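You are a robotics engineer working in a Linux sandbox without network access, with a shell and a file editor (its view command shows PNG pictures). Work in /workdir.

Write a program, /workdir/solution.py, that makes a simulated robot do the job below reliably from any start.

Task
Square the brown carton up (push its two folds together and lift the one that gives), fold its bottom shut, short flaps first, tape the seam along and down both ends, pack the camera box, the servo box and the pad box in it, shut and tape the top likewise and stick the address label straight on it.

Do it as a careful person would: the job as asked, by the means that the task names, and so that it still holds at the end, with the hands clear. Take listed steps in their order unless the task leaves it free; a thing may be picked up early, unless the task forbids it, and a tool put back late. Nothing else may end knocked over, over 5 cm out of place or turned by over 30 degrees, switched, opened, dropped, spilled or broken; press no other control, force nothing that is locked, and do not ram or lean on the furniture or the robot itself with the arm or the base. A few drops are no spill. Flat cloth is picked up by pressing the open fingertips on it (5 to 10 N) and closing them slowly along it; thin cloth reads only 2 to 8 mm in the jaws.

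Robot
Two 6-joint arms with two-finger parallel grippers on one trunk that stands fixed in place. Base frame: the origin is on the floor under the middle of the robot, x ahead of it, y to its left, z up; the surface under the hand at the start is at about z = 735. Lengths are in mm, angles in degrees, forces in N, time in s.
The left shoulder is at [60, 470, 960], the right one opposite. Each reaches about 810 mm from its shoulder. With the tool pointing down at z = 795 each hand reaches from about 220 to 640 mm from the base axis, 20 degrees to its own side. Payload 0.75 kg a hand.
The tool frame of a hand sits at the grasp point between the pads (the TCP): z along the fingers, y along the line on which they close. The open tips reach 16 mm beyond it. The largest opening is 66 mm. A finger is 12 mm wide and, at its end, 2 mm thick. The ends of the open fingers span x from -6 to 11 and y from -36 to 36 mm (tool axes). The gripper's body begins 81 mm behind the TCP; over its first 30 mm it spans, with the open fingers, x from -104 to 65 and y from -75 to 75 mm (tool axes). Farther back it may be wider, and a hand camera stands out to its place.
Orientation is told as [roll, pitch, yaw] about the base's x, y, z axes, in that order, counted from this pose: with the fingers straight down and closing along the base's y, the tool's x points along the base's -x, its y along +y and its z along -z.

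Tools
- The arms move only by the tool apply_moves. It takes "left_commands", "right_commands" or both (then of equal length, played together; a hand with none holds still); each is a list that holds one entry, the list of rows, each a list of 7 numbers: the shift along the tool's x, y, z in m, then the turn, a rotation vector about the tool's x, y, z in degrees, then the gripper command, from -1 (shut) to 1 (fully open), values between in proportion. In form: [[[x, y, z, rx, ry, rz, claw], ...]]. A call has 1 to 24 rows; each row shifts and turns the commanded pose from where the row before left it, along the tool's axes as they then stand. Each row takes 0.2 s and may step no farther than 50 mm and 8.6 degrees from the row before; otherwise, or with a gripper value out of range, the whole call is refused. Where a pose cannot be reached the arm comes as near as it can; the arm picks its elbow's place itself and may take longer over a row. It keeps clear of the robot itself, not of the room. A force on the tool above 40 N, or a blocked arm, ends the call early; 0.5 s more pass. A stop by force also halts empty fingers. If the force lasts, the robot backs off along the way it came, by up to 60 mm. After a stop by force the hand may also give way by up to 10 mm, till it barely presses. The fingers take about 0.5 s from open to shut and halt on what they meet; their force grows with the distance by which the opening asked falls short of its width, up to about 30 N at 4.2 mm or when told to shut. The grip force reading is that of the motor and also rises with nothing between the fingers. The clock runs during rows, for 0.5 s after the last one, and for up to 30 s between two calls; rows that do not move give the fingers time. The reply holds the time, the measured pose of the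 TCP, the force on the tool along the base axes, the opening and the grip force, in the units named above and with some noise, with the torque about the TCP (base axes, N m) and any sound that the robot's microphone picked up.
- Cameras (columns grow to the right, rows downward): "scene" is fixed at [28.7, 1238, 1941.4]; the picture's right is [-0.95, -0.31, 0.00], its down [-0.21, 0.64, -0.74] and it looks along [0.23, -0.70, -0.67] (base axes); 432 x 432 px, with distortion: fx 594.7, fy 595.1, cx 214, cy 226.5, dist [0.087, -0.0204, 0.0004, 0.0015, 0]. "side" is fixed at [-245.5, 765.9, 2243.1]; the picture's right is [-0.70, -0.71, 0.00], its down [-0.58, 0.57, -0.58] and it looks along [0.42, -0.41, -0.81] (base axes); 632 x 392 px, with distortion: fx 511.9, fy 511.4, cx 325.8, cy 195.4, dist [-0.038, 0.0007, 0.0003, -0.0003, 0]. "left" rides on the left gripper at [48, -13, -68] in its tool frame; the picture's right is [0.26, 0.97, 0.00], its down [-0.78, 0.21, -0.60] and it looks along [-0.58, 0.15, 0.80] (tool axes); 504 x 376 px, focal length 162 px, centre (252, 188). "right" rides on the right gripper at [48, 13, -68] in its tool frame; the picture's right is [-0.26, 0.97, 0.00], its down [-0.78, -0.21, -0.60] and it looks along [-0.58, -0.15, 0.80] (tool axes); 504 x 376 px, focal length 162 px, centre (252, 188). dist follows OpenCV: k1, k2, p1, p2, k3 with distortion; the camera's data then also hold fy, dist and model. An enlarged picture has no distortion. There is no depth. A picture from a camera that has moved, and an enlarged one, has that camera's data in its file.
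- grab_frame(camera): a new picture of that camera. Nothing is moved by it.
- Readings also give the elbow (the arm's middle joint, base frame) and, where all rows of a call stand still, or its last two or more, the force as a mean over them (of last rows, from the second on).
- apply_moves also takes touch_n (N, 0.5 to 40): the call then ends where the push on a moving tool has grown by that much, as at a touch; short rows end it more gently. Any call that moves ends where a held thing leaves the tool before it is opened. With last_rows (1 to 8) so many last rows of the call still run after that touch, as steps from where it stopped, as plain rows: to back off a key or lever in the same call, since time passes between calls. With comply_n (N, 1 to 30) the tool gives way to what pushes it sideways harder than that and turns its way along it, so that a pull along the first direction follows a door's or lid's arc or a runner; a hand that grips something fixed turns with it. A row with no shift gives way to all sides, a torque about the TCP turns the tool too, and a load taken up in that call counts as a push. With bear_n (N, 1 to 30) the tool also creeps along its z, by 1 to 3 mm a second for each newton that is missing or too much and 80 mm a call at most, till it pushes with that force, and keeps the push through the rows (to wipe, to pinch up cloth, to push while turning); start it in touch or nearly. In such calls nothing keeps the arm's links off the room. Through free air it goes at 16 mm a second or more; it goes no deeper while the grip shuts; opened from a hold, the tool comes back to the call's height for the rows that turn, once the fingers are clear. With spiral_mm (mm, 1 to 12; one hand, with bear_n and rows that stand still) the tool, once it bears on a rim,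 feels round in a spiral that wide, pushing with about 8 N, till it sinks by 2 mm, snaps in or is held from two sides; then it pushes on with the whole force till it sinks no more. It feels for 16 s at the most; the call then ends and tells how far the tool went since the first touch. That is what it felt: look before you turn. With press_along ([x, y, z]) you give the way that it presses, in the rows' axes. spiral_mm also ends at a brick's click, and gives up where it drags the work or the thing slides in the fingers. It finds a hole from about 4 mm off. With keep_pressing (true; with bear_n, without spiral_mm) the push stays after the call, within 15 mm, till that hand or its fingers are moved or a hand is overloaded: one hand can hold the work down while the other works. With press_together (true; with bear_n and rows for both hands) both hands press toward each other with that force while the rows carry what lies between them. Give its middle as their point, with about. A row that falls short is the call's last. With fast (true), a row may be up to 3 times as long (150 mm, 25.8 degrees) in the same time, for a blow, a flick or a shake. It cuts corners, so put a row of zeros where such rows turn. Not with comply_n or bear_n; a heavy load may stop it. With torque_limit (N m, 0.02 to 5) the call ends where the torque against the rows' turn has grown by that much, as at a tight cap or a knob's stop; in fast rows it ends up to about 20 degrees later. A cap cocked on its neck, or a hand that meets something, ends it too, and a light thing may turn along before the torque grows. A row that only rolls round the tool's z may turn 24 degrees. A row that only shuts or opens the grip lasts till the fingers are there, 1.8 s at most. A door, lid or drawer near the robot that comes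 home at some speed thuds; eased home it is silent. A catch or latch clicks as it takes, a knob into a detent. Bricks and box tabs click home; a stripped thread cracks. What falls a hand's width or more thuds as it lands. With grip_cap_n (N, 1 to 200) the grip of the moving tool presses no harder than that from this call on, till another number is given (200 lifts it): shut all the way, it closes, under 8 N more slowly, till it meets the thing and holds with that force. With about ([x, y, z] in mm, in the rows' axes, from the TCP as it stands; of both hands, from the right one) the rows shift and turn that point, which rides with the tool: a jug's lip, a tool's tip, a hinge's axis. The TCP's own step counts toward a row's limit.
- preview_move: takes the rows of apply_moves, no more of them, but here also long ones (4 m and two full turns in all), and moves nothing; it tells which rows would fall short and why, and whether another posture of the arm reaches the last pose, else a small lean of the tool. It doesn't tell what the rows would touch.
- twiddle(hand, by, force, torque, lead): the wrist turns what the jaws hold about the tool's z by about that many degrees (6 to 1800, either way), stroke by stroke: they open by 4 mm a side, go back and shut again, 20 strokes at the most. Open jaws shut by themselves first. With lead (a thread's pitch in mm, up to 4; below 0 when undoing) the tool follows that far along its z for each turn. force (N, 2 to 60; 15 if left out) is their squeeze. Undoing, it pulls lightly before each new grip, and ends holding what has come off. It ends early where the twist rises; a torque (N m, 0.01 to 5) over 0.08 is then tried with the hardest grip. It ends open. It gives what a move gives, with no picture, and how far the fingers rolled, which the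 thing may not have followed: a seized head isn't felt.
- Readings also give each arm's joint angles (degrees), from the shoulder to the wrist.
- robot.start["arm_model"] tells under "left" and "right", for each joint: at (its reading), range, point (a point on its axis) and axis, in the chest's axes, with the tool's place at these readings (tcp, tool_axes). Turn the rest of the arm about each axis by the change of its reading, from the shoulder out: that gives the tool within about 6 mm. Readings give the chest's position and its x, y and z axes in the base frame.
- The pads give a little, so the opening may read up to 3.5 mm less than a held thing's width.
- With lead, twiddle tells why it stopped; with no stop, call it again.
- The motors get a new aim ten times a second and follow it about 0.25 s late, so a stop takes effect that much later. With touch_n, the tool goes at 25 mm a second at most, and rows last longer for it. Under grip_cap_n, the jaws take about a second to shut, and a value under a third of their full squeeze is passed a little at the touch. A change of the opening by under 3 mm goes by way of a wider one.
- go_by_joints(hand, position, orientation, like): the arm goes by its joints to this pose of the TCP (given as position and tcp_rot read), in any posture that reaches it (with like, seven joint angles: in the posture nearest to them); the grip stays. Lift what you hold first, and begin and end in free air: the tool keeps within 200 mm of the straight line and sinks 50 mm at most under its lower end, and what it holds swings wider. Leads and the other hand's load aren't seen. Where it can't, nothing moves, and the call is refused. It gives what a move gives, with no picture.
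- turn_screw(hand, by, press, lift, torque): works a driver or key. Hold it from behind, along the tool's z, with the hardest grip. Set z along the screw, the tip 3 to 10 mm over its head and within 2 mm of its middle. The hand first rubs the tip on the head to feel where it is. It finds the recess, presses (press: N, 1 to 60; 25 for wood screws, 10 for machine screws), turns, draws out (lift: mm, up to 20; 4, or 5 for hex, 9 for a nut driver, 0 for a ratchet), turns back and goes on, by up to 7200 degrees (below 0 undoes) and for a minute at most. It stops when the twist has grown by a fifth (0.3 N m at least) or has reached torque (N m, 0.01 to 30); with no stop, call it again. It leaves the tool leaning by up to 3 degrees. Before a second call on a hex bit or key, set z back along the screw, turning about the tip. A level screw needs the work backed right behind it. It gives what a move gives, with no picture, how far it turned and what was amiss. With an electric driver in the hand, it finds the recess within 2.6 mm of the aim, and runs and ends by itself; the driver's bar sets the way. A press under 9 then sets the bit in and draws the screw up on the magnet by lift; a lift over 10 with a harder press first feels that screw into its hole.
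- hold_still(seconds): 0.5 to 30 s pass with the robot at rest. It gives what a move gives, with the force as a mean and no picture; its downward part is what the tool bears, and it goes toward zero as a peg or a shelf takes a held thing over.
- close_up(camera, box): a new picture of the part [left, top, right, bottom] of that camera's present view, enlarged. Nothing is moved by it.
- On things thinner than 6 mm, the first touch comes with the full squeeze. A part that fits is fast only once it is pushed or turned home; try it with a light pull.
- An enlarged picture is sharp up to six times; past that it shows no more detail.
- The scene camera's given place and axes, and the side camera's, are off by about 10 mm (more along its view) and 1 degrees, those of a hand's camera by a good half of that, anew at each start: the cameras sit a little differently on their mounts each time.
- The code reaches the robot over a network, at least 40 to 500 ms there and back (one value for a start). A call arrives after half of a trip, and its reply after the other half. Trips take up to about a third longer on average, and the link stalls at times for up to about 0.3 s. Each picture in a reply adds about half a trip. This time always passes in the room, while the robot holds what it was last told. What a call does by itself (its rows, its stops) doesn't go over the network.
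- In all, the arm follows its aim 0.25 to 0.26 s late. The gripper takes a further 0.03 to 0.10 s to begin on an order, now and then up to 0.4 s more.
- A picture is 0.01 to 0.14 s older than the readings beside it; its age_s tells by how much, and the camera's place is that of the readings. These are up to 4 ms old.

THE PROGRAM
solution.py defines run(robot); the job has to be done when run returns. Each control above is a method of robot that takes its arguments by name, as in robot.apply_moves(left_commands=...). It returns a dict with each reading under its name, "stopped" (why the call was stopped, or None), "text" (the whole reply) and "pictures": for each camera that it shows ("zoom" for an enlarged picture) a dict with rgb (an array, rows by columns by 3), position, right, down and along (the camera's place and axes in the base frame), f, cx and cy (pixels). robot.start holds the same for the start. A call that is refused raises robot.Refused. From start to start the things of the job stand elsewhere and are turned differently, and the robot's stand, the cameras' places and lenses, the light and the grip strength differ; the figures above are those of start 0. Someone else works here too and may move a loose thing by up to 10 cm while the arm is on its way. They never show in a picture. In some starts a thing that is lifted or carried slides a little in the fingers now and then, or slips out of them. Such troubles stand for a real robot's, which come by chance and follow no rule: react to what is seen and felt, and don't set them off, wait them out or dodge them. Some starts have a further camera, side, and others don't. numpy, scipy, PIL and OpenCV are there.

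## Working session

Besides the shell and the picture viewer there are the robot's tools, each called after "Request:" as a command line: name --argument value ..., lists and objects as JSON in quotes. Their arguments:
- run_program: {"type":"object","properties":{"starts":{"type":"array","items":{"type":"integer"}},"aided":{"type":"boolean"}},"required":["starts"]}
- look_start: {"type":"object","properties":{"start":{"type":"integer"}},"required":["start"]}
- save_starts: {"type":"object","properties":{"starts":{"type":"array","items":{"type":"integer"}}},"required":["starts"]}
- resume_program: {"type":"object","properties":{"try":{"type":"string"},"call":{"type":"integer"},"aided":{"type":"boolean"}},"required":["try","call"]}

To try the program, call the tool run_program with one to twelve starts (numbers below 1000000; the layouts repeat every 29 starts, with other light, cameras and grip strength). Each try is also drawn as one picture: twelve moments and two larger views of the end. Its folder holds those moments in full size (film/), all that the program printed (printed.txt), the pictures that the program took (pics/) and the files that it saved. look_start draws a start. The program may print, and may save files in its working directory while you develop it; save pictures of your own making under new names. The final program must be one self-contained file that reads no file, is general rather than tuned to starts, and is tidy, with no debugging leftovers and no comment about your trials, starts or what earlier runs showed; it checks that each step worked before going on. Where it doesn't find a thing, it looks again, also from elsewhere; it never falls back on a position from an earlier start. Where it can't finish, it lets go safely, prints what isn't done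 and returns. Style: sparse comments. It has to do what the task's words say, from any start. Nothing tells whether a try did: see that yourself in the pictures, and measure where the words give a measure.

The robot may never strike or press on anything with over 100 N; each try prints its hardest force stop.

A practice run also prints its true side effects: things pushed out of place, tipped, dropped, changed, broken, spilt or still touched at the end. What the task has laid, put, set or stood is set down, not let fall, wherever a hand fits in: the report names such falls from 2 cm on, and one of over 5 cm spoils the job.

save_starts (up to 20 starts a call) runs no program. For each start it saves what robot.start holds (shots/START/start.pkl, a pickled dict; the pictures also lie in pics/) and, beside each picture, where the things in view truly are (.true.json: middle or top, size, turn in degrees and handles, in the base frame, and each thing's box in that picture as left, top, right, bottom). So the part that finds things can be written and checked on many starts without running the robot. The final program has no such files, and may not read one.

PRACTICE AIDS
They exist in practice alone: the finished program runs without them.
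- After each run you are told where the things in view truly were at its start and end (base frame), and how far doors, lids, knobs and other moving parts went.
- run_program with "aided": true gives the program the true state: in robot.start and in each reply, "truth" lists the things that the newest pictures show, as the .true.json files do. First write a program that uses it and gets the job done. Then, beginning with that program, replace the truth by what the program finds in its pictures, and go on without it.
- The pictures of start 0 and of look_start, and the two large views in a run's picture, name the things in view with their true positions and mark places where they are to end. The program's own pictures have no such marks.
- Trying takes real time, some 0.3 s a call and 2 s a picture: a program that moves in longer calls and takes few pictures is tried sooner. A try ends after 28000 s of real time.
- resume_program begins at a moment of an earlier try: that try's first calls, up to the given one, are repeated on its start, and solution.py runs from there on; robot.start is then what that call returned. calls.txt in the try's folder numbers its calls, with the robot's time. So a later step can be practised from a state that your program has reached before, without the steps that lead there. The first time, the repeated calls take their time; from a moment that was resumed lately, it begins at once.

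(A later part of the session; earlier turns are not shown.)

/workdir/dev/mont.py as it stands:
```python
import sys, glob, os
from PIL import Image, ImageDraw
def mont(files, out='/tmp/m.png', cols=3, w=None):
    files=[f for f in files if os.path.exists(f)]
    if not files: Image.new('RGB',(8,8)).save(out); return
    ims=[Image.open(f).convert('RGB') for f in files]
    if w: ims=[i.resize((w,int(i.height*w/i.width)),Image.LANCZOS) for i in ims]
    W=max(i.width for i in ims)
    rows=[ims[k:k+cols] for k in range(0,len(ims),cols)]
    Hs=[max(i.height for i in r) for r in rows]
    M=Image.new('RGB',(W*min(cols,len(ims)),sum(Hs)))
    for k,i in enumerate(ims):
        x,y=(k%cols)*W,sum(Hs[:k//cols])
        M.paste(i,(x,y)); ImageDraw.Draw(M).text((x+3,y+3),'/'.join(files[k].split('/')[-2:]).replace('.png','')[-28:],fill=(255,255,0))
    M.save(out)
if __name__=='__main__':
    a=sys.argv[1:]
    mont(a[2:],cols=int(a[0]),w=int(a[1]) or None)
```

```bash
cd /workdir && cat dev/src/b_vision.py; cat dev/hook.py
```

```text
# ---------------------------------------------------------------- shapes

class Solid:
    """A block or a disc about its own origin, with points and tangents along its edges."""

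    def __init__(self, outline, height, step, is_round=False):
        count = len(outline)
        self.is_round = is_round
        self.corners = np.array([(x, y, z) for z in (-height / 2, height / 2) for x, y in outline])
        self.half = np.abs(self.corners).max(0)
        edges = [(k + i, k + (i + 1) % count) for k in (0, count) for i in range(count)]
        points, tangents = [], []
        for a, b in self.corners[edges + [(i, i + count) for i in range(count)]]:
            pieces = round(norm(b - a) / step)
            points += [a + (b - a) * (i + .5) / pieces for i in range(pieces)]
            tangents += [unit(b - a)] * pieces
        self.points, self.tangents = np.array(points), np.array(tangents)

    def distance(self, points):
        beyond = np.abs(points) - self.half
        if self.is_round:
            beyond = np.stack([norm(points[..., :2], axis=-1) - self.half[0], beyond[..., 2]], -1)
        return norm(np.maximum(beyond, 0), axis=-1) + np.minimum(beyond.max(-1), 0)


def block(x, y, z, step=10):
    return Solid(vec((-x, -y), (x, -y), (x, y), (-x, y)) / 2, z, step)


def disc(radius, height, step=8):
    return Solid([radius * level(a)[:2] for a in range(0, 360, 12)], height, step, True)


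def placed(parts, R, origin):
    """A shape is a list of parts: (solid, axes, middle)."""
    return [(solid, R @ axes, origin + R @ middle) for solid, axes, middle in parts]


def upright(solid, *middle):
    return solid, np.eye(3), vec(*middle)


def edge_points(parts):
    return np.vstack([solid.points @ axes.T + middle for solid, axes, middle in parts])


def distance(parts, points):
    return np.min([solid.distance((points - middle) @ axes) for solid, axes, middle in parts], 0)


CARD, FLAP, LONG, SHORT = 3.5, 76, 220, 150
END, FLANK = LONG / 2 + CARD / 2, SHORT / 2 + CARD / 2
RIM_BOTTOM_UP, RIM_UPRIGHT = TABLE + 176.5, TABLE + 102.5
WALLS = block(LONG, CARD, 101, 12), block(SHORT, CARD, 94, 12)
FLAPS = block(LONG - 3, CARD, FLAP, 12), block(SHORT - 8, CARD, FLAP, 12)


def carton(shear, upper, lower):
    """The tube along z. Walls count anticlockwise from the long one at -y; a flap folded inward is at 90."""
    parts, corner = [], -LONG / 2 * EX - SHORT / 2 * level(shear)
    for i, direction in enumerate((0, shear, 180, 180 + shear)):
        wall, axes = WALLS[i % 2], turn(direction * EZ)
        middle = corner + axes @ vec(wall.half[0], -CARD / 2, 0)
        corner = corner + 2 * wall.half[0] * axes[:, 0]
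        parts.append((wall, axes, middle))
        for end, angle in ((1, upper[i]), (-1, lower[i])):
            flap = axes @ turn(-end * angle * EX)
            parts.append((FLAPS[i % 2], flap, middle + end * (wall.half[2] * EZ + FLAP / 2 * flap[:, 2])))
    return parts


def lying_carton(x):
    """x: the middle and heading of the wall on the table, and the angle of the short walls."""
    frame, shear = Frame(*x[:3]), x[3]
    middle = frame.at(SHORT / 2 * cos(shear), 0, CARD + SHORT / 2 * sin(shear))
    return placed(carton(shear, [0] * 4, [0] * 4), np.c_[frame.e, EZ, -frame.w], middle)


def standing_carton(x, rim):
    """x: middle, heading, shear and the angles of the upper flaps."""
    frame, lower = Frame(*x[:3], rim), 90 * (rim == RIM_UPRIGHT)
    return placed(carton(x[3], x[4:], [lower] * 4), frame.R, frame.at(up=-50.5))


GUN_HEIGHT, LABEL_HEIGHT = TABLE + 29, TABLE + 75
GUN_RED = [upright(block(129, 20.5, 28, 14), -87, -17, -1.4), upright(block(4, 20.6, 28.1, 3), -149.6, -17, -1.4),
           upright(disc(38.3, 3, 4), 38, 10.5, 23.4)]
GUN_BODY = [GUN_RED[0], upright(disc(53, 58, 12), 38, 10.5, 0), upright(block(75, 45, 56, 12), 116.5, -40, 0)]
GUN_GRIP, GUN_ROLLER, GUN_NOSE = vec(-35, -16.5, 0), vec(142, -49, 0), vec(150, -49, -29)
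GUN_IN_HAND = np.diag([1.0, -1.0, -1.0])
LABEL = [upright(block(100, 76, .3, 5), 0, 0, 0)]
FEEDER = [upright(block(120, 118, 75), 33, 0, -37.5)]
STAND = [upright(block(370, 1200, 100, 100), 0, 0, 783)]
BOXES = {'camera box': (90, 52, 34), 'servo box': (75, 45, 40), 'pad box': (65, 42, 32)}
GRIPPER = [upright(block(56, 150, 30, 20), 0, 0, -96), upright(block(17, 44, 20, 20), 56.5, 0, -80),
           upright(block(49, 42, 40, 20), -79.5, 0, -115), upright(block(60, 70, 110, 25), 0, 0, -165)]
FINGERS = [upright(block(24, 50, 97, 25), 2.5, 0, -32.5)]
GRIPPER_POINTS = np.vstack([edge_points(GRIPPER)] + [solid.corners + middle for solid, _, middle in GRIPPER])


def hand_points(pose):
    gap = 33 if pose.jaw is None else pose.jaw / 2
    fingers = [TIP + (x * (5.1 + .2 * back), y * (gap + 2 + .41 * back), -back)
               for back, x, y in product((0, 20, 40, 60), (-1, 1), (-1, 1))]
    return np.vstack([GRIPPER_POINTS, fingers]) @ pose.R.T + pose.p


# ---------------------------------------------------------------- colours

def tint(rgb):
    rgb = rgb + 3
    total = rgb.sum(-1)
    return (rgb[..., 0] - rgb[..., 2]) / total, rgb[..., 1] / total - 1 / 3, total


def brown(rgb):
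    warm, green, total = tint(rgb)
    return (warm > .085) & (green > -.05) & (green < .04) & (total > 90)


def blue(rgb):
    warm, green, total = tint(rgb)
    return (warm < -.06) & (np.abs(green + .005) < .025) & (total > 90)


def red(rgb):
    warm, green, total = tint(rgb)
    pure = rgb[..., 1] - rgb[..., 2] < .25 * (rgb[..., 0] - rgb[..., 2])
    return (warm > .14) & (green < -.05) & pure & (total > 60)


def rosy(rgb):
    """Red, even in glare."""
    r, g, b = np.moveaxis(rgb, -1, 0)
    return (r - g > .12 * r + 5) & (g - b < .3 * (r - b))


def teal(rgb):
    warm, green, total = tint(rgb)
    return (warm < -.12) & (green > .04) & (total > 50)


def purple(rgb):
    warm, green, total = tint(rgb)
    return (warm < -.1) & (green < -.05) & (total > 50)


def white(rgb):
    warm, green, total = tint(rgb)
    return (np.abs(warm - .01) < .06) & (np.abs(green) < .025) & (total > 430)


def black(rgb):
    return (rgb.sum(-1) < 200) & (np.ptp(rgb, axis=-1) < 8 + .2 * rgb.max(-1))


def either(*colours):
    return lambda rgb: np.any([colour(rgb) for colour in colours], 0)


def neither(*colours):
    return lambda rgb: ~np.any([colour(rgb) for colour in colours], 0)


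class Look(NamedTuple):
    """A thing's telling colour, and the colours inside and outside its outline."""
    colour: Callable
    inside: Callable
    outside: Callable


FLAT_LOOK = Look(brown, brown, blue)
CARTON_LOOK = Look(brown, brown, neither(brown, black))
GUN_LOOK = Look(red, red, neither(red, black))
HELD_GUN_LOOK = Look(rosy, rosy, neither(rosy))
LABEL_LOOK = Look(white, white, neither(white))
BOX_LOOKS = {name: Look(colour, either(colour, white), either(blue, brown))
             for name, colour in zip(BOXES, (teal, purple, red))}


# ---------------------------------------------------------------- vision

FIXED_ERRORS = [12, 12, 12, 1, 1, 1]
ARM_ERRORS = [5, 5, 5, .6, .6, .6, .8, .6, .5, 3, 1.5, 3]
PICTURE_ERRORS = [.7, .7, .7, .1, .1, .1]
CELL = 5
GRID = np.stack(np.meshgrid(np.arange(150, 950, CELL), np.arange(-700, 750, CELL), [0.0], indexing='ij'), -1)[:, :, 0]


class Rig:
    """Corrections to each camera's mount (shift, turn) and, for the hands, to the joint readings."""

    def __init__(self, cameras):
        self.slots, self.spread = {}, []
        for camera in cameras:
            errors = ARM_ERRORS if camera in SIDE else FIXED_ERRORS
            self.slots[camera] = slice(len(self.spread), len(self.spread) + len(errors))
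            self.spread = self.spread + errors
        self.values = np.zeros(len(self.spread))

    def __getitem__(self, camera):
        return self.values[self.slots[camera]]


class View:
    """A picture and the corrected place of its camera."""

    def __init__(self, rig, camera, picture, joints=None):
        self.rig, self.camera, self.joints = rig, camera, joints
        self.rgb = picture['rgb'].astype('f4')
        self.size = vec(*self.rgb.shape[1::-1])
        self.focal, self.centre = float(picture['f']), vec(picture['cx'], picture['cy']) - .5
        u, _, v = np.linalg.svd(np.c_[picture['right'], picture['down'], picture['along']])
        p, R = (ZERO, np.eye(3)) if joints is None else chain(camera, joints)[:2]
        self.mount = R.T @ (vec(*picture['position']) - p), R.T @ u @ v
        self.place(np.zeros(6))

    def place(self, slack):
        errors, self.slack = self.rig[self.camera], slack
        self.carrier = (ZERO, np.eye(3)) if self.joints is None else chain(self.camera, self.joints + errors[6:])
        p, R = self.carrier[:2]
        self.position = p + R @ (self.mount[0] + errors[:3]) + slack[:3]
        self.R = turn(slack[3:]) @ R @ turn(errors[3:6]) @ self.mount[1]

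    def jacobian(self):
        """How the camera shifts and turns with the rig's values."""
        J = np.zeros((6, len(self.rig.values)))
        own = J[:, self.rig.slots[self.camera]]
        own[:3, :3] = own[3:, 3:6] = self.carrier[1]
        if self.joints is not None:
            axes, pivots = self.carrier[2:]
            own[:, 6:] = np.c_[np.radians(np.cross(axes, self.position - pivots)), axes].T
        return J

    def project(self, points):
        d = (points - self.position) @ self.R
        return d[..., :2] / np.maximum(d[..., 2:], 1) * self.focal + self.centre, d[..., 2]

    def sample(self, pixels):
        flat = pixels.reshape(-1, pixels.shape[-2], 2).astype('f4')
        rgb = cv2.remap(self.rgb, flat[..., 0], flat[..., 1], cv2.INTER_LINEAR, borderValue=0)
        return rgb.reshape(*pixels.shape[:-1], 3)

    def colours(self, points):
        return self.sample(self.project(points)[0])

    def outline(self, parts):
        """The indices of the edge points on the silhouette, their pixels, outward normals and depths."""
        points = edge_points(parts)
        pixels, depth = self.project(points)
        along = self.project(points + np.vstack([solid.tangents @ axes.T for solid, axes, _ in parts]))[0] - pixels
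        seen = np.flatnonzero((depth > 25) & (pixels > 2).all(1) & (pixels < self.size - 3).all(1))
        normals = along[seen, ::-1] * vec(1, -1) / np.maximum(norm(along[seen], axis=1, keepdims=True), 1e-9)
        probes = pixels[seen] + vec(.2, 3, -.2, -3)[:, None, None] * normals
        covered = np.zeros(probes.shape[:2], bool)
        for solid, axes, middle in parts:
            corners, z = self.project(np.vstack([solid.corners, solid.points]) @ axes.T + middle)
            corners = corners[z > 15] if z.min() < 15 else corners[:len(solid.corners)]
            if len(corners) > 2:
                hull = corners[cv2.convexHull(corners.astype('f4'), returnPoints=False)[:, 0]]
                inward = (np.roll(hull, -1, 0) - hull)[:, ::-1] * vec(-1, 1)
                covered |= (probes @ inward.T >= (hull * inward).sum(1)).all(-1)
        ahead, behind = covered[:2].any(0), covered[2:].any(0)
        normals[ahead] *= -1
        on = ahead != behind
        return seen[on], pixels[seen[on]], normals[on], depth[seen[on]]

    def match(self, parts, look, reach):
        """The silhouette points that have a fitting colour edge within reach, its pixels and its normals."""
        index, pixels, normals, depth = self.outline(parts)
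        self.expected = len(index)
        if not len(index):
            return index, pixels, normals
        reach = (reach * self.focal / depth)[:, None]
        step = np.maximum(reach / 14, .7)
        rgb = self.sample(pixels[:, None] + (np.arange(-17, 18) * step)[..., None] * normals[:, None])
        away = np.abs(np.arange(-14, 15)) * step / (reach + 1)
        score = norm(rgb[:, 2:-4] - rgb[:, 4:-2], axis=2) * (1 - .4 * away) * (away < 1)
        score *= look.inside(rgb[:, :-6]) & look.outside(rgb[:, 6:])
        rows, best = np.arange(len(index)), score.argmax(1)
        ramp = rgb[rows[:, None], best[:, None] + np.arange(7)] - rgb[rows, best + 6][:, None]
        share = np.clip((ramp * ramp[:, :1]).sum(2) / np.maximum((ramp[:, :1] ** 2).sum(2), 1), 0, 1)
        edge = pixels + (best - 17.5 + share.sum(1))[:, None] * step * normals
        found = score[rows, best] > 8
        return index[found], edge[found], normals[found]


def fit(views, shape, look, guess, spread, reaches=(16, 8, 4, 2.5), rig=None):
    """Fits the parameters of a shape, and the rig if given, to the edges in the views.

    Returns them with the share of the outline that each view confirms."""
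    guess, x, count = vec(*guess), vec(*guess), len(guess)
    shared = count + (len(rig.values) if rig else 0)
    prior = np.r_[spread, rig.spread if rig else [], PICTURE_ERRORS * len(views)] ** -2.0
    for view in views:
        view.place(np.zeros(6))
    for reach in reaches:
        matches = [view.match(shape(x), look, reach) for view in views]
        for _ in range(3):
            points = edge_points(shape(x))
            slopes = np.stack([edge_points(shape(x + .01 * d)) - points for d in np.eye(count)], -1) / .01
            normal, support = np.diag(prior), np.zeros(len(views))
            gradient = prior * np.concatenate([x - guess, rig.values if rig else []] + [v.slack for v in views])
            for i, (view, (index, edge, across)) in enumerate(zip(views, matches)):
                pixels, depth = view.project(points[index])
                miss, scale = ((pixels - edge) * across).sum(1), view.focal / depth
                pull = np.c_[across * view.focal, -((pixels - view.centre) * across).sum(1)] / depth[:, None] @ view.R.T
                camera = -np.c_[pull, np.radians(np.cross(points[index] - view.position, pull))]
                J = np.c_[np.einsum('ni,nij->nj', pull, slopes[index]), camera @ view.jacobian()[:, :shared - count], camera]
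                weight = 1 / (np.maximum(.5, reach / 5 * scale) ** 2 + miss ** 2)
                at = np.r_[:shared, shared + 6 * i:shared + 6 * i + 6]
                normal[np.ix_(at, at)] += J.T @ (J * weight[:, None])
                gradient[at] += J.T @ (weight * miss)
                support[i] = (np.abs(miss) < 2 * scale).sum() / max(view.expected, 20)
            step = -np.linalg.solve(normal, gradient)
            x += step[:count]
            if rig:
                rig.values += step[count:shared]
            for view, change in zip(views, step[shared:].reshape(-1, 6)):
                view.place(view.slack + change)
    return x, support


def strip_contrast(view, middle, normal, across):
    """How much redder a strip through a point of the carton is than the card beside it."""
    view.place(np.zeros(6))
    if unit(view.position - middle) @ normal < .15:
        return 0
    line = middle + np.linspace(-10, 10, 5)[:, None] * np.cross(across, normal)
    strip, card = (view.colours(line + vec(*offsets)[:, None, None] * across).reshape(-1, 3)
                   for offsets in ((-12, -6, 6, 12), (-52, -42, 42, 52)))
    if brown(card).mean() < .5:
        return 0
    redness = [np.median((rgb[:, 0] - rgb[:, 1]) / (rgb[:, :2].sum(1) + 6)) for rgb in (strip, card[brown(card)])]
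    return redness[0] - redness[1]


def search(views, shape, look, yaws, near, allowed):
    """The place (x, y, yaw) in the allowed cells where a shape's shadow best covers its colour."""
    plane = GRID + near[2] * EZ
    seen = [view.colours(plane) for view in views]
    seen = [.6 * look.inside(rgb).astype('f4') + .4 * look.colour(rgb).astype('f4') for rgb in seen]
    best = []
    for yaw in yaws:
        parts = shape(vec(near[0], near[1], yaw))
        score = np.zeros(plane.shape[:2], 'f4')
        for view, mask in zip(views, seen):
            stamp = np.zeros((141, 141), 'u1')
            for solid, axes, middle in parts:
                rays = solid.corners @ axes.T + middle - view.position
                shadow = view.position + rays * (near[2] - view.position[2]) / np.minimum(rays[:, 2:], -20)
                cv2.fillConvexPoly(stamp, cv2.convexHull(((shadow - near)[:, 1::-1] / CELL + 70.5).astype('i4')), 1)
            kernel = (2.0 * stamp - cv2.dilate(stamp, np.ones((7, 7), 'u1'))) / max(stamp.sum(), 1)
            score += cv2.filter2D(mask, -1, kernel.astype('f4'), borderType=cv2.BORDER_CONSTANT)
        cell = np.unravel_index(np.where(allowed, score, -9).argmax(), score.shape)
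        best.append((score[cell], *plane[cell][:2], yaw))
    return vec(*max(best)[1:])




# ---- development wrapper ----
import pickle, traceback, time, json
from PIL import Image
np.set_printoptions(precision=1, suppress=True, linewidth=220)
def log(*a):
    with open('log.txt', 'a') as f: print(*a, file=f)
def short(v):
    if isinstance(v, Frame): return '(%.0f %.0f %.1f)' % v[:3]
    if isinstance(v, np.ndarray): return str(v)
    return str(v)
STATE = dict(n=0, pics=0, T={})
_call = Body.call
def call(self, control, **kw):
    t = time.time()
    try: r = _call(self, control, **kw)
    except Trouble as e: log('   REFUSED', control, str(e)[:200]); raise
    STATE['n'] += 1
    for th in r.get('truth') or []: STATE['T'][th['name'].replace('brown carton ', '')] = dict(th, n=STATE['n'])
    if control in ('apply_moves', 'go_by_joints'):
        hands = [kw['hand']] if 'hand' in kw else [h for h in SIDE if h + '_commands' in kw]
        heard = re.findall(r'heard: (.*)', r['text']); s = ''
        for h in hands:
            p, g = self.pose(h), self.arms[h].goal
            s += ' %s %s e%s r%.1f F%s o%.1f' % (h[0], g.p.round().astype(int), p.p - g.p, norm(turn_between(p.R, g.R)), np.round(r[h + '_force']).astype(int), self.opening(h))
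        log('  .', STATE['n'], '%.0fs' % r['time_s'], control[0], s, ('HEARD ' + ','.join(heard)) if heard else '', ('STOP ' + r['stopped'][:150]) if r['stopped'] else '', ('REACH ' + ' '.join(l for l in r['text'].split('\n') if 'reach' in l)[:160]) if 'reach' in r['text'] else '')
    return r
Body.call = call
def truth(name):
    T = STATE['T']; t = T.get({'carton': 'brown carton', 'tape gun': 'red tape gun', 'label': 'address label'}.get(name, name))
    if not t or STATE['n'] - t['n'] > 6: return ''
    out = 'TRUE %s %s tilt %s' % (t['centre'], t['yaw'], t['tilt'])
    if name == 'carton':
        if t['tilt'] > 60 and 'left wall' in T:
            yaw = t['yaw']; sg = -1 if yaw > 45 else 1; f = Frame(*t['centre'][:2], yaw - 180 * (sg < 0)); th = T['left wall']['now']
            out = 'TRUE (%.0f %.0f %.0f) z%.0f' % (*f.at(sg * 76.75 * cos(th), 76.75 * sin(th))[:2], f.yaw, t['centre'][2])
        out += ' ' + ' '.join('%s%s=%.0f' % (k[0], k.split()[1][0].upper(), v['now']) for k, v in sorted(T.items()) if 'now' in v and 'punch' not in k and (abs(v['now']) > 2 and 'flap' in k or k == 'left wall') and STATE['n'] - v['n'] < 7)
    return out
_fit = fit
def fit(views, shape, look, guess, spread, *a):
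    x, support = _fit(views, shape, look, guess, spread, *a)
    STATE.setdefault('fits', []).append((views, shape(x), look, support, x))
    if len(views) < 9: log('     fit', x, (support * 100).astype(int))
    else: log('     fit', x, (support * 100).astype(int), views[0].rig.values)
    return x, support
def picture(tag):
    fits = STATE.pop('fits', [])
    if not fits: return
    views, parts, look, support, x = max([f for f in fits if f[0] is fits[-1][0]], key=lambda f: f[3].sum())
    ims = []
    for v in views[:4]:
        k = 480 / v.size[0]; im = cv2.resize(np.clip(v.rgb, 0, 255).astype('u1'), None, fx=k, fy=k, interpolation=cv2.INTER_AREA)
        v.place(np.zeros(6)); i, uv, n, z = v.outline(parts); ok = v.match(parts, look, 3)[0]
        for j, p in zip(i, uv): cv2.circle(im, tuple((((p + .5) * k - .5) * 16).astype(int).tolist()), 16, (0, 255, 0) if j in ok else (255, 0, 255), -1, cv2.LINE_AA, 4)
        ims.append(np.pad(im[:480], ((0, max(0, 480 - len(im))), (0, 0), (0, 0))))
    Image.fromarray(np.hstack(ims)).save('v%04d_%s.jpg' % (STATE['n'], tag.replace(' ', '_')), quality=85)
def traced(cls, method, show):
    f = getattr(cls, method)
    def g(self, *a, **k):
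        try: out = f(self, *a, **k)
        except Trouble as e:
            log('   TROUBLE in', method, str(e)[:200]); picture(method + '_failed'); raise
        show(self, out, *a); return out
    setattr(cls, method, g)
traced(Workplace, 'find', lambda s, o, name, *a: (log('   find', name, short(o), truth(name)), picture(name)))
traced(Workplace, 'locate', lambda s, o, *a: (log('   locate', short(o), np.array(s.flaps), truth('carton')), picture('carton')))
traced(Workplace, 'locate_lying', lambda s, o, *a: (log('   lying', short(o), '%.1f' % s.shear, truth('carton')), picture('lying')))
traced(Workplace, 'in_hand', lambda s, o, *a: (log('   in_hand', s.held[a[0]][0], 'sag %.1f' % sag(o), o.p, 'force', s.reply[a[0] + '_gripper_force'], [f[3].round(2).tolist() for f in STATE.get('fits', [])][-6:]), picture('inhand')))
traced(Job, 'label_on', lambda s, o, *a: (log('   label_on', o, truth('label')), picture('label')))
traced(Job, 'calibrate', lambda s, o: (log('   calibrated', short(s.places['carton']), truth('carton')), picture('cal')))
traced(Job, 'survey', lambda s, o: log('   plan', short(s.station), short(s.gun_rest), 'edge', s.bench.edge))
for _n in ('plan_flat', 'plan_box'):
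    def _w(f, n):
        def g(*a):
            o = f(*a); log('   ' + n, a[1] if n == 'plan_box' else '', short(o)); return o
        return g
    globals()[_n] = _w(globals()[_n], _n)
_sc = strip_contrast
def strip_contrast(view, *a):
    o = _sc(view, *a); STATE.setdefault('sc', []).append(int(o * 1000)); return o
traced(Job, 'is_taped', lambda s, o: log('   is_taped', o, np.reshape(STATE.pop('sc', [0] * 5), (5, -1)).tolist()))
traced(Job, 'is_bottom_up', lambda s, o: log('   is_bottom_up', o, np.reshape(STATE.pop('sc', [0] * 5), (5, -1)).tolist()))
traced(Workplace, 'come_to_carton', lambda s, o, *a: (log('   come_to', short(s.carton), STATE['fits'][-1][4] if STATE.get('fits') else '', STATE['fits'][-1][3].round(2).tolist() if STATE.get('fits') else ''), picture('come')))
import os
def slow(n, cams=(), point=None, radius=200):
    """split moves into n-row calls, with pictures"""
    send = Body.send
    def g(self, tracks):
        for i in range(0, max(map(len, tracks.values())), n):
            send(self, {h: t[i:i + n] for h, t in tracks.items()})
            ims = []
            for c in cams:
                if c in SIDE: ims.append(self.view(c).rgb)
            if any(c not in SIDE for c in cams): ims += [v.rgb for v in self.look(point if point is not None else self.pose(list(tracks)[-1]).p, radius, ()) if v.camera in cams]
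            if ims:
                Image.fromarray(np.hstack([cv2.resize(np.clip(im, 0, 255).astype('u1'), (int(im.shape[1] * 376 / im.shape[0]), 376)) for im in ims])).save('s%04d.jpg' % STATE['n'], quality=85)
                log('      ', truth('carton'))
    Body.send = g
    return lambda: setattr(Body, 'send', send)
def run(robot):
    job = Job(robot); first = 0
    if RESUME:
        ck = pickle.load(open(RESUME, 'rb')); first = ck.pop('_i'); STATE['n'] = ck.pop('_n')
        job.rig.slots, job.rig.spread, job.rig.values = ck.pop('_rig')
        job.fixed = []
        for d in ck.pop('_fixed'): v = View.__new__(View); vars(v).update(d, rig=job.rig); job.fixed.append(v)
        for h, d in ck.pop('_arms').items(): d['command'] = Pose(*d['command']); vars(job.arms[h]).update(d)
        b = ck.pop('_bench'); job.bench.field, job.bench.edge = b[:2]; job.bench.bulk = {}
        for k, parts in b[2].items():
            job.bench.bulk[k] = []
            for d, R, t in parts: s = Solid.__new__(Solid); vars(s).update(d); job.bench.bulk[k].append((s, R, t))
        un = lambda v: Frame(*v[1:]) if isinstance(v, tuple) and len(v) and isinstance(v[0], str) and v[0] == 'F' else {k: un(x) for k, x in v.items()} if isinstance(v, dict) else v
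        vars(job).update(un(ck))
    steps = job.steps()
    for i, (name, step, *args) in list(enumerate(steps))[first:LAST + 1]:
        log('===== %d %s, call %d, %.0fs, cpu %.0f' % (i, name, STATE['n'], job.reply['time_s'], time.process_time()))
        def logged(*a):
            try: return step(*a)
            except Trouble as e: log('   TROUBLE', str(e)[:200], [f'{f.name}:{f.lineno}' for f in traceback.extract_tb(e.__traceback__)][1:4]); picture('trouble'); raise
        try: job.attempt(logged, *args) if RETRY else logged(*args)
        except Trouble: log('===== FAILED', name); return
        except Exception: log('===== CRASH', traceback.format_exc()); return
        picture('end%d' % i)
        pk = lambda v: ('F', *map(float, v)) if isinstance(v, Frame) else {k: pk(x) for k, x in v.items()} if isinstance(v, dict) else v
        ck = pk({k: v for k, v in vars(job).items() if k not in ('robot', 'reply', 'rig', 'fixed', 'arms', 'bench', 'carton_views')})
        ck.update(_i=i + 1, _n=STATE['n'], _rig=(job.rig.slots, job.rig.spread, job.rig.values), _fixed=[{k: x for k, x in vars(v).items() if k != 'rig'} for v in job.fixed],
                  _arms={h: {k: tuple(x) if k == 'command' else x for k, x in vars(a).items() if k != 'rig'} for h, a in job.arms.items()},
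                  _bench=(job.bench.field.astype('f4'), job.bench.edge, {k: [(vars(s), R, t) for s, R, t in p] for k, p in job.bench.bulk.items()}))
        pickle.dump(ck, open('ck_%02d.pkl' % (i + 1), 'wb'))
    log('===== END call %d, %.0fs' % (STATE['n'], job.reply['time_s']))
```

```bash
cd /workdir && W=220 dev/L 089_start10 18 18 a | cut -c1-230 | head -90
```

```text
## 089_start10/log.txt
===== 18 stick the label on, call 613, 982s, cpu 55
     fit [389.   -5.3 -34.2  90.9  88.5  90.   88.8  90. ] [82 64 48 58]
   locate (389 -5 -34.2) [88.5 90.  88.8 90. ] TRUE (387 -8 -34) z787 bT=90 fB=90 fT=90 lB=90 lT=90 lW=89 rT=90
     fit [  0. -32.   0.] [0 0 0 0]
     fit [-30. -32.   0.] [0 0 0 0]
     fit [ 30. -32.   0.] [0 0 0 0]
   label_on None TRUE [403.0, -335.0, 810.0] -90.0 tilt 0
     fit [ 405.4 -334.1    0.4] [ 96  45 100]
   find label (405 -334 0.4) TRUE [403.0, -335.0, 810.0] -90.0 tilt 0
  . 625 990s a  r [ 483 -250  967] e[ 1.4  1.5 -0. ] r0.3 F[-2 -1 -1] o24.2   
  . 626 991s g  r [ 472 -252 1061] e[-0.6 -0.6  1.7] r0.4 F[5 1 1] o24.2   
  . 627 994s g  r [ 494 -448  931] e[ 0.7 -0.6  1.7] r0.2 F[5 0 0] o24.2   
  . 628 996s g  r [ 331 -347  940] e[ 0.5 -0.4  0.7] r0.2 F[ 4  0 -2] o24.2   
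  . 629 997s g  r [ 321 -347  886] e[ 0.1 -0.4  1.1] r0.5 F[1 0 2] o24.2   
     fit [ 402.4 -334.5    0.4] [80 97 80]
   find label (402 -334 0.4) TRUE [403.0, -335.0, 810.0] -90.0 tilt 0
  . 633 1000s a  r [ 331 -347  816] e[ 2.  -0.2  1. ] r0.4 F[-3  0  2] o24.2   
  . 634 1001s a  r [ 353 -347  816] e[-0.2  0.4 -0.1] r0.2 F[-2  0 -4] o24.2   
  . 635 1003s a  r [ 353 -347  816] e[3.8 1.9 8.7] r2.0 F[-10  -5  15] o0.7   
  . 636 1005s a  r [ 313 -347  876] e[ 0.6 -1.5 -0.7] r0.2 F[ 3  0 -4] o0.1   
  . 637 1011s a  r [ 327 -171  962] e[-0.  -0.9 -0.6] r0.3 F[-1 -3  0] o0.1   
  . 638 1013s a  r [338 -24 975] e[-1.  -0.2 -0.1] r0.5 F[-1 -5  0] o0.2   
     fit [ 427.5 -337.3    0.7] [22 22 22]
  . 642 1015s a  r [338 -24 925] e[-1.7  0.8 -0.9] r0.3 F[0 2 2] o0.2   
  . 643 1020s a  r [298   3 870] e[-0.1 -1.2 -1.9] r0.2 F[ 0 -3  0] o9.9   
  . 644 1022s a  r [298   3 926] e[-1.2 -0.   3.3] r0.2 F[ 0 -1 -2] o9.9   
  . 645 1024s g  r [ 444 -101 1022] e[0.  0.3 1.4] r0.3 F[ 4  4 -2] o9.9   
  . 646 1026s g  r [ 330 -320 1040] e[-0.3  0.1  1.2] r0.5 F[4 1 0] o9.9   
  . 647 1028s a  r [ 330 -320 1040] e[-1.6 -0.6  1.4] r0.2 F[3 0 0] o65.6   
     fit [-28.1 -33.2   0.6] [ 98  98 100  40]
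     fit [-29.2 -33.6   0.7] [ 98  98 100 100]
     fit [ 16.2 -32.1   0.9] [31 34 50 38]
   label_on [-29.2 -33.6   0.7] TRUE [345.0, -16.0, 840.0] -124.0 tilt 0
  . 652 1032s a  l [ 330  320 1040] e[-0.4  0.   1.1] r0.4 F[-1 -2 -1] o0.1   
  . 653 1034s g  l [381 -33 927] e[-0.6  0.2 -1.8] r0.4 F[-4  4  1] o0.1   
  . 654 1040s a  l [396 -11 869] e[-0.   0.1  1.4] r0.3 F[ 4 -5 -1] o0.1   
  . 655 1045s a  l [366 -56 857] e[-0.3 -2.3  1. ] r0.4 F[ 0  2 12] o0.1   
  . 656 1051s a  l [379   1 859] e[ 0.9 -1.4 -1. ] r0.4 F[ 0 -2  3] o0.1   
  . 657 1056s a  l [349 -44 859] e[-1.4 -0.5 -0.4] r0.3 F[ 2 -4 -1] o0.1   
  . 658 1062s a  l [362  12 857] e[ 0.9 -0.3  0.8] r0.3 F[-1  2 13] o0.1   
  . 659 1068s a  l [331 -32 869] e[-0.7 -0.5  2.8] r0.5 F[-1  0 -2] o0.1   
  . 660 1073s a  l [344  24 856] e[0.3 0.1 1.9] r0.3 F[-5  7 17] o0.1   
  . 661 1079s a  l [313  -3 869] e[ 0.8 -0.5  2.7] r0.5 F[ 3 -4 -2] o0.1   
  . 662 1084s a  l [327  36 858] e[2.1 0.9 0.1] r0.5 F[ 2 -2  1] o0.1   
  . 663 1088s a  l [297  -9 856] e[-0.7 -0.9  2.4] r0.5 F[-2  4 16] o0.1   
  . 664 1090s a  l [448  34 937] e[0.9 0.8 0. ] r0.4 F[-5  4 -1] o0.1   
  . 665 1093s g  l [ 330  320 1040] e[ 0.2 -0.2  1.4] r0.4 F[ 4 -2  0] o0.1   
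  . 666 1095s a  l [ 330  320 1040] e[-0.6  0.4  1. ] r0.2 F[1 1 0] o66.0   
     fit [-27.  -33.9   0.6] [ 96  96 100  42]
     fit [-27.9 -34.3   0.6] [ 96  96 100 100]
     fit [ 17.9 -33.2   1. ] [32 32 49 38]
   label_on [-27.9 -34.3   0.6] TRUE [346.0, -18.0, 840.0] -124.0 tilt 0
===== END call 670, 1095s
```

```bash
cd /workdir && W=220 dev/L 089_start1 18 18 a | cut -c1-230 | head -90; nproc; uptime
```

```text
## 089_start1/log.txt
===== 18 stick the label on, call 614, 1059s, cpu 54
     fit [379.3   6.5 -36.6  91.3  87.5  90.   86.5  90. ] [67 90 88 13]
   locate (379 6 -36.6) [87.5 90.  86.5 90. ] TRUE (378 3 -37) z787 bT=90 fB=90 fT=90 lB=90 lT=90 lW=89 rT=90
     fit [  3.2 -40.1  -0.6] [5 0 0 0]
     fit [-26.  -40.1  -0.6] [7 0 0 0]
     fit [ 48.5 -31.4   2.6] [0 0 0 0]
   label_on None TRUE [415.0, -287.0, 810.0] -89.0 tilt 0
     fit [ 417.3 -284.8    1.5] [ 96 100  98]
   find label (417 -285 1.5) TRUE [415.0, -287.0, 810.0] -89.0 tilt 0
  . 626 1071s a  r [ 463 -243  968] e[-0.  -1.5  2.2] r0.6 F[ 4  0 -1] o24.1   
  . 627 1072s g  r [ 452 -245 1058] e[-0.9 -0.1  1.1] r0.4 F[ 0  0 -3] o24.1   
  . 628 1074s g  r [ 475 -373  930] e[0.5 0.3 0.1] r0.2 F[5 0 0] o24.1   
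  . 629 1077s g  r [ 342 -297  951] e[-0.8  0.8 -0.1] r0.4 F[ 3  0 -3] o24.1   
  . 630 1078s g  r [ 334 -299  886] e[ 1.  -1.6 -0.1] r0.3 F[-3  0  3] o24.1   
     fit [ 415.6 -284.7    1.6] [81 62 98]
   find label (416 -285 1.6) TRUE [415.0, -287.0, 810.0] -89.0 tilt 0
  . 634 1081s a  r [ 345 -299  816] e[-0.9 -0.9  1.8] r0.3 F[-2  1  2] o24.1   
  . 635 1083s a  r [ 367 -298  816] e[ 0.1 -0.  -0.5] r0.1 F[-2 -1 -3] o24.1   
  . 636 1084s a  r [ 367 -298  816] e[3.4 1.7 9.3] r2.3 F[-11  -5  13] o1.0   
  . 637 1087s a  r [ 327 -299  876] e[ 0.1  1.2 -0. ] r0.6 F[ 2  0 -5] o0.2   
  . 638 1093s a  r [329 -25 974] e[-0.7  1.4 -0.6] r0.1 F[-2 -5  0] o0.2   
  . 639 1094s a  r [328 -11 975] e[-0.7  1.6 -1.5] r0.2 F[-2 -5  1] o0.2   
     fit [ 405.9 -282.7  -18.6] [ 2  0 27]
  . 643 1097s a  r [328 -11 925] e[-0.6  2.8  0.4] r0.3 F[0 1 2] o0.2   
  . 644 1102s a  r [289  19 870] e[ 0.2 -0.2 -1.3] r0.1 F[ 0 -6  1] o9.9   
  . 645 1104s a  r [289  19 926] e[-1.6  0.4  1.6] r0.2 F[ 0  0 -2] o9.9   
  . 646 1106s g  r [ 454  -90 1031] e[0.3 0.2 0. ] r0.4 F[ 4  4 -2] o9.9   
  . 647 1109s g  r [ 330 -320 1040] e[-0.4 -0.2  0.6] r0.3 F[4 1 1] o9.9   
  . 648 1111s a  r [ 330 -320 1040] e[-1.6 -0.2  0.2] r0.2 F[2 2 0] o66.1   
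     fit [-26.8 -39.   -6.7] [97 96 46 17]
     fit [-28.5 -38.7  -6.7] [ 98  96 100  18]
     fit [ 15.8 -42.4  -6. ] [31 32 39  0]
   label_on [-28.5 -38.7  -6.7] TRUE [333.0, -9.0, 840.0] -134.0 tilt 0
  . 653 1116s a  l [ 330  320 1040] e[-3.4 -0.1  3.1] r0.4 F[0 0 0] o0.1   
  . 654 1118s g  l [368 -26 927] e[-0.7  0.4 -0.8] r0.3 F[-4  5  0] o0.1   
  . 655 1124s a  l [384  -4 869] e[2.1 0.1 1. ] r0.3 F[ 5 -5 -2] o0.1   
  . 656 1130s a  l [352 -47 857] e[-0.6  0.6 -2. ] r0.2 F[-2  3  3] o0.1   
  . 657 1135s a  l [367   8 859] e[ 1.5  1.  -1.6] r0.3 F[0 0 2] o0.1   
  . 658 1141s a  l [335 -35 859] e[-1.7  0.2 -2.5] r0.5 F[ 1 -1 -2] o0.1   
  . 659 1147s a  l [350  21 857] e[ 1.5  1.  -1.9] r0.2 F[-2  2 11] o0.1   
  . 660 1152s a  l [318 -22 869] e[ 0.2 -1.6 -0.9] r0.4 F[ 0  1 -3] o0.1   
  . 661 1158s a  l [333  33 856] e[ 0.7  0.6 -0.6] r0.1 F[-2  4 13] o0.1   
  . 662 1164s a  l [301   7 869] e[ 2.4 -0.7  1. ] r0.2 F[ 3 -5 -2] o0.1   
  . 663 1169s a  l [317  46 858] e[ 1.1  2.7 -2.2] r0.5 F[-1  0  0] o0.1   
  . 664 1173s a  l [284   3 856] e[-0.3 -0.6 -1. ] r0.2 F[ 1  4 14] o0.1   
  . 665 1176s a  l [440  44 937] e[ 2.3  3.2 -3.1] r0.2 F[-5  4  0] o0.1   
  . 666 1178s g  l [ 330  320 1040] e[0.5 0.1 0.3] r0.2 F[ 5 -1  0] o0.1   
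  . 667 1180s a  l [ 330  320 1040] e[-0.5  0.3  0.3] r0.4 F[ 4 -1 -1] o65.9   
     fit [-27.2 -39.4  -6.9] [100  97  39  18]
     fit [-29.7 -38.9  -6.9] [100  97 100  17]
     fit [ 14.  -42.4  -5.9] [31 32 39  7]
   label_on [-29.7 -38.9  -6.9] TRUE [332.0, -8.0, 840.0] -134.0 tilt 0
   TROUBLE the label does not lie straight on the top ['stick_label:1943']
  . 672 1184s a  l [ 329  339 1101] e[-0.5  2.   0.4] r0.1 F[ 1 -1 -2] o65.9   
  . 673 1186s g  l [ 330  320 1040] e[0.3 0.2 2.1] r0.5 F[1 1 2] o65.9   
  . 674 1188s a  r [ 329 -339 1101] e[-1.7  0.1 -1.4] r0.4 F[ 1  1 -2] o66.1   
  . 675 1189s g  r [ 330 -320 1040] e[ 0.1 -0.2  1.7] r0.5 F[0 0 2] o66.1   
     fit [355.1  15.8 -43.7  91.3  85.1  90.   86.1  90. ] [73 82 81 22]
     fit [356.   16.  -43.7  91.2   0.  -20.8 -13.6   4.6] [36 44 34  6]
     fit [355.8  14.7 -43.6  91.3 -11.6  84.6 -12.3  84.1] [44 53 43 15]
     fit [355.5  15.9 -43.6  91.3  68.8  88.2  57.7  87. ] [63 64 71 18]
     fit [355.9  15.8 -43.3  91.  -48.  -20.7 -45.    4.9] [30 41 26  7]
   locate (355 16 -43.7) [85.1 90.  86.1 90. ] TRUE (354 13 -44) z787 bB=90 bT=90 fT=90 lT=90 lW=89 rT=90
     fit [355.2  15.7 -43.7  91.3  84.6  90.   86.7  90. ] [70 81 82 21]
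   locate (355 16 -43.7) [84.6 90.  86.7 90. ] TRUE (354 13 -44) z787 bB=90 bT=90 fT=90 lT=90 lW=89 rT=90
     fit [ -1.1 -31.8   0.2] [100  52 100  15]
     fit [ -2.9 -30.8   0.3] [100  54  50  20]
     fit [  2.6 -32.2   0.2] [99 69 39 17]
   label_on [ -1.1 -31.8   0.2] TRUE [332.0, -8.0, 840.0] -134.0 tilt 0
     fit [ -0.8 -32.1   0.2] [100  84 100  15]
     fit [ -2.6 -31.1   0.3] [100  72  49  20]
     fit [  2.6 -32.6   0.2] [100  92  38  17]
   label_on [ -0.8 -32.1   0.2] TRUE [332.0, -8.0, 840.0] -134.0 tilt 0
  . 692 1202s a  l [ 330  320 1040] e[-0.6 -1.  -1.6] r0.4 F[-1 -1  0] o0.1   
  . 693 1204s g  l [364 -29 927] e[-0.8  0.5 -0.5] r0.3 F[-4  5  1] o0.1   
  . 694 1210s a  l [383 -10 869] e[1.6 2.1 1.7] r0.5 F[ 4 -5 -2] o0.1   
  . 695 1216s a  l [346 -49 857] e[-0.9  0.6 -2.3] r0.2 F[-1  4 11] o0.1   
  . 696 1222s a  l [368   5 859] e[ 2.6  1.9 -0.5] r0.4 F[ 1 -1  2] o0.1   
  . 697 1227s a  l [331 -34 859] e[-2.   0.4 -2.5] r0.4 F[ 2 -2 -1] o0.1   
  . 698 1233s a  l [353  19 857] e[ 0.8  2.9 -1.8] r0.4 F[-1  2  9] o0.1   
  . 699 1239s a  l [315 -20 869] e[-1.2 -0.8  0.9] r0.3 F[ 0  1 -3] o0.1   
  . 700 1244s a  l [338  34 856] e[ 0.5  1.4 -0.7] r0.3 F[-4  6 14] o0.1   
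  . 701 1250s a  l [302  12 869] e[2.3 0.4 1.5] r0.3 F[ 4 -5 -2] o0.1   
  . 702 1256s a  l [322  48 858] e[ 0.7  3.1 -2.2] r0.6 F[-2  1  0] o0.1   
  . 703 1260s a  l [285   9 856] e[ 0.1  1.5 -0.9] r0.3 F[ 0  5 16] o0.1   
  . 704 1262s a  l [420  45 937] e[0.1 2.1 0.8] r0.4 F[-5  5  0] o0.1   
  . 705 1264s g  l [ 330  320 1040] e[ 0.3 -0.2  0.4] r0.3 F[ 4 -1  0] o0.1   
  . 706 1267s a  l [ 330  320 1040] e[ 0.1 -0.2  0.3] r0.4 F[0 0 0] o66.1   
     fit [ -1.2 -32.7   0.1] [100  97 100  20]
2
 12:43:33 up 35 min,  0 users,  load average: 0.02, 0.01, 0.00
```

```bash
cd /workdir && ls runs/089_start10 | head -80 | tr '\n' ' '; echo; cat runs/089_start10/printed.txt | head; ls runs/089_start10/*.json runs/089_start10/*.txt; grep -h "label_on" runs/08[5-9]*/log.txt runs/07*/log.txt | grep -v None | cut -c1-120 | tail -50
```

```text
calls.txt ck_01.pkl ck_02.pkl ck_03.pkl ck_04.pkl ck_05.pkl ck_06.pkl ck_07.pkl ck_08.pkl ck_09.pkl ck_10.pkl ck_11.pkl ck_12.pkl ck_13.pkl ck_14.pkl ck_15.pkl ck_16.pkl ck_17.pkl ck_18.pkl ck_19.pkl film.png log.txt printed.txt solution.py v0081_cal.jpg v0085_camera_box.jpg v0085_label.jpg v0085_pad_box.jpg v0085_servo_box.jpg v0085_tape_gun.jpg v0091_tape_gun.jpg v0096_inhand.jpg v0109_pad_box.jpg v0117_pad_box.jpg v0124_carton.jpg v0135_carton.jpg v0140_servo_box.jpg v0148_servo_box.jpg v0155_carton.jpg v0173_lying.jpg v0181_come.jpg v0199_lying.jpg v0203_lying.jpg v0210_come.jpg v0224_carton.jpg v0232_come.jpg v0250_carton.jpg v0256_come.jpg v0268_carton.jpg v0277_come.jpg v0290_carton.jpg v0294_carton.jpg v0300_tape_gun.jpg v0305_inhand.jpg v0308_inhand.jpg v0313_inhand.jpg v0319_inhand.jpg v0330_inhand.jpg v0345_inhand.jpg v0357_carton.jpg v0361_carton.jpg v0371_come.jpg v0386_carton.jpg v0396_come.jpg v0410_carton.jpg v0414_carton.jpg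 v0417_camera_box.jpg v0421_camera_box.jpg v0428_inhand.jpg v0436_end12.jpg v0440_carton.jpg v0443_servo_box.jpg v0449_servo_box.jpg v0456_inhand.jpg v0464_end13.jpg v0468_carton.jpg v0471_pad_box.jpg v0477_pad_box.jpg v0483_inhand.jpg v0491_end14.jpg 
runs/089_start10/calls.txt
runs/089_start10/log.txt
runs/089_start10/printed.txt
   label_on [-28.5 -38.7  -6.7] TRUE [333.0, -9.0, 840.0] -134.0 tilt 0
   label_on [-29.7 -38.9  -6.9] TRUE [332.0, -8.0, 840.0] -134.0 tilt 0
   label_on [ -1.1 -31.8   0.2] TRUE [332.0, -8.0, 840.0] -134.0 tilt 0
   label_on [ -0.8 -32.1   0.2] TRUE [332.0, -8.0, 840.0] -134.0 tilt 0
   label_on [ -1.2 -32.7   0.1] TRUE [331.0, -8.0, 840.0] -134.0 tilt 0
   label_on [-29.2 -33.6   0.7] TRUE [345.0, -16.0, 840.0] -124.0 tilt 0
   label_on [-27.9 -34.3   0.6] TRUE [346.0, -18.0, 840.0] -124.0 tilt 0
   label_on [ -0.9 -30.4   0.6] TRUE [380.0, -49.0, 840.0] -127.0 tilt 0
   label_on [  0.9 -32.3   0.5] TRUE [381.0, -51.0, 840.0] -127.0 tilt 0
   label_on [ -5.5 -28.9   0.7] TRUE [361.0, -19.0, 840.0] -127.0 tilt 0
   label_on [  3.3 -34.1   0.8] TRUE [364.0, -28.0, 840.0] -127.0 tilt 0
   label_on [ -0.2 -33.4  -0.2] TRUE [378.0, -46.0, 840.0] -129.0 tilt 0
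   label_on [  1.  -34.8  -0.4] TRUE [378.0, -48.0, 840.0] -129.0 tilt 0ls: cannot access 'runs/089_start10/*.json': No such file or directory
```

```bash
cd /workdir && python3 dev/mont.py 1 1600 $(ls runs/089_start10/v*label*.jpg | tail -2) $(ls runs/089_start10/v*end18*.jpg 2>/dev/null)
```

```text
(no output)
```

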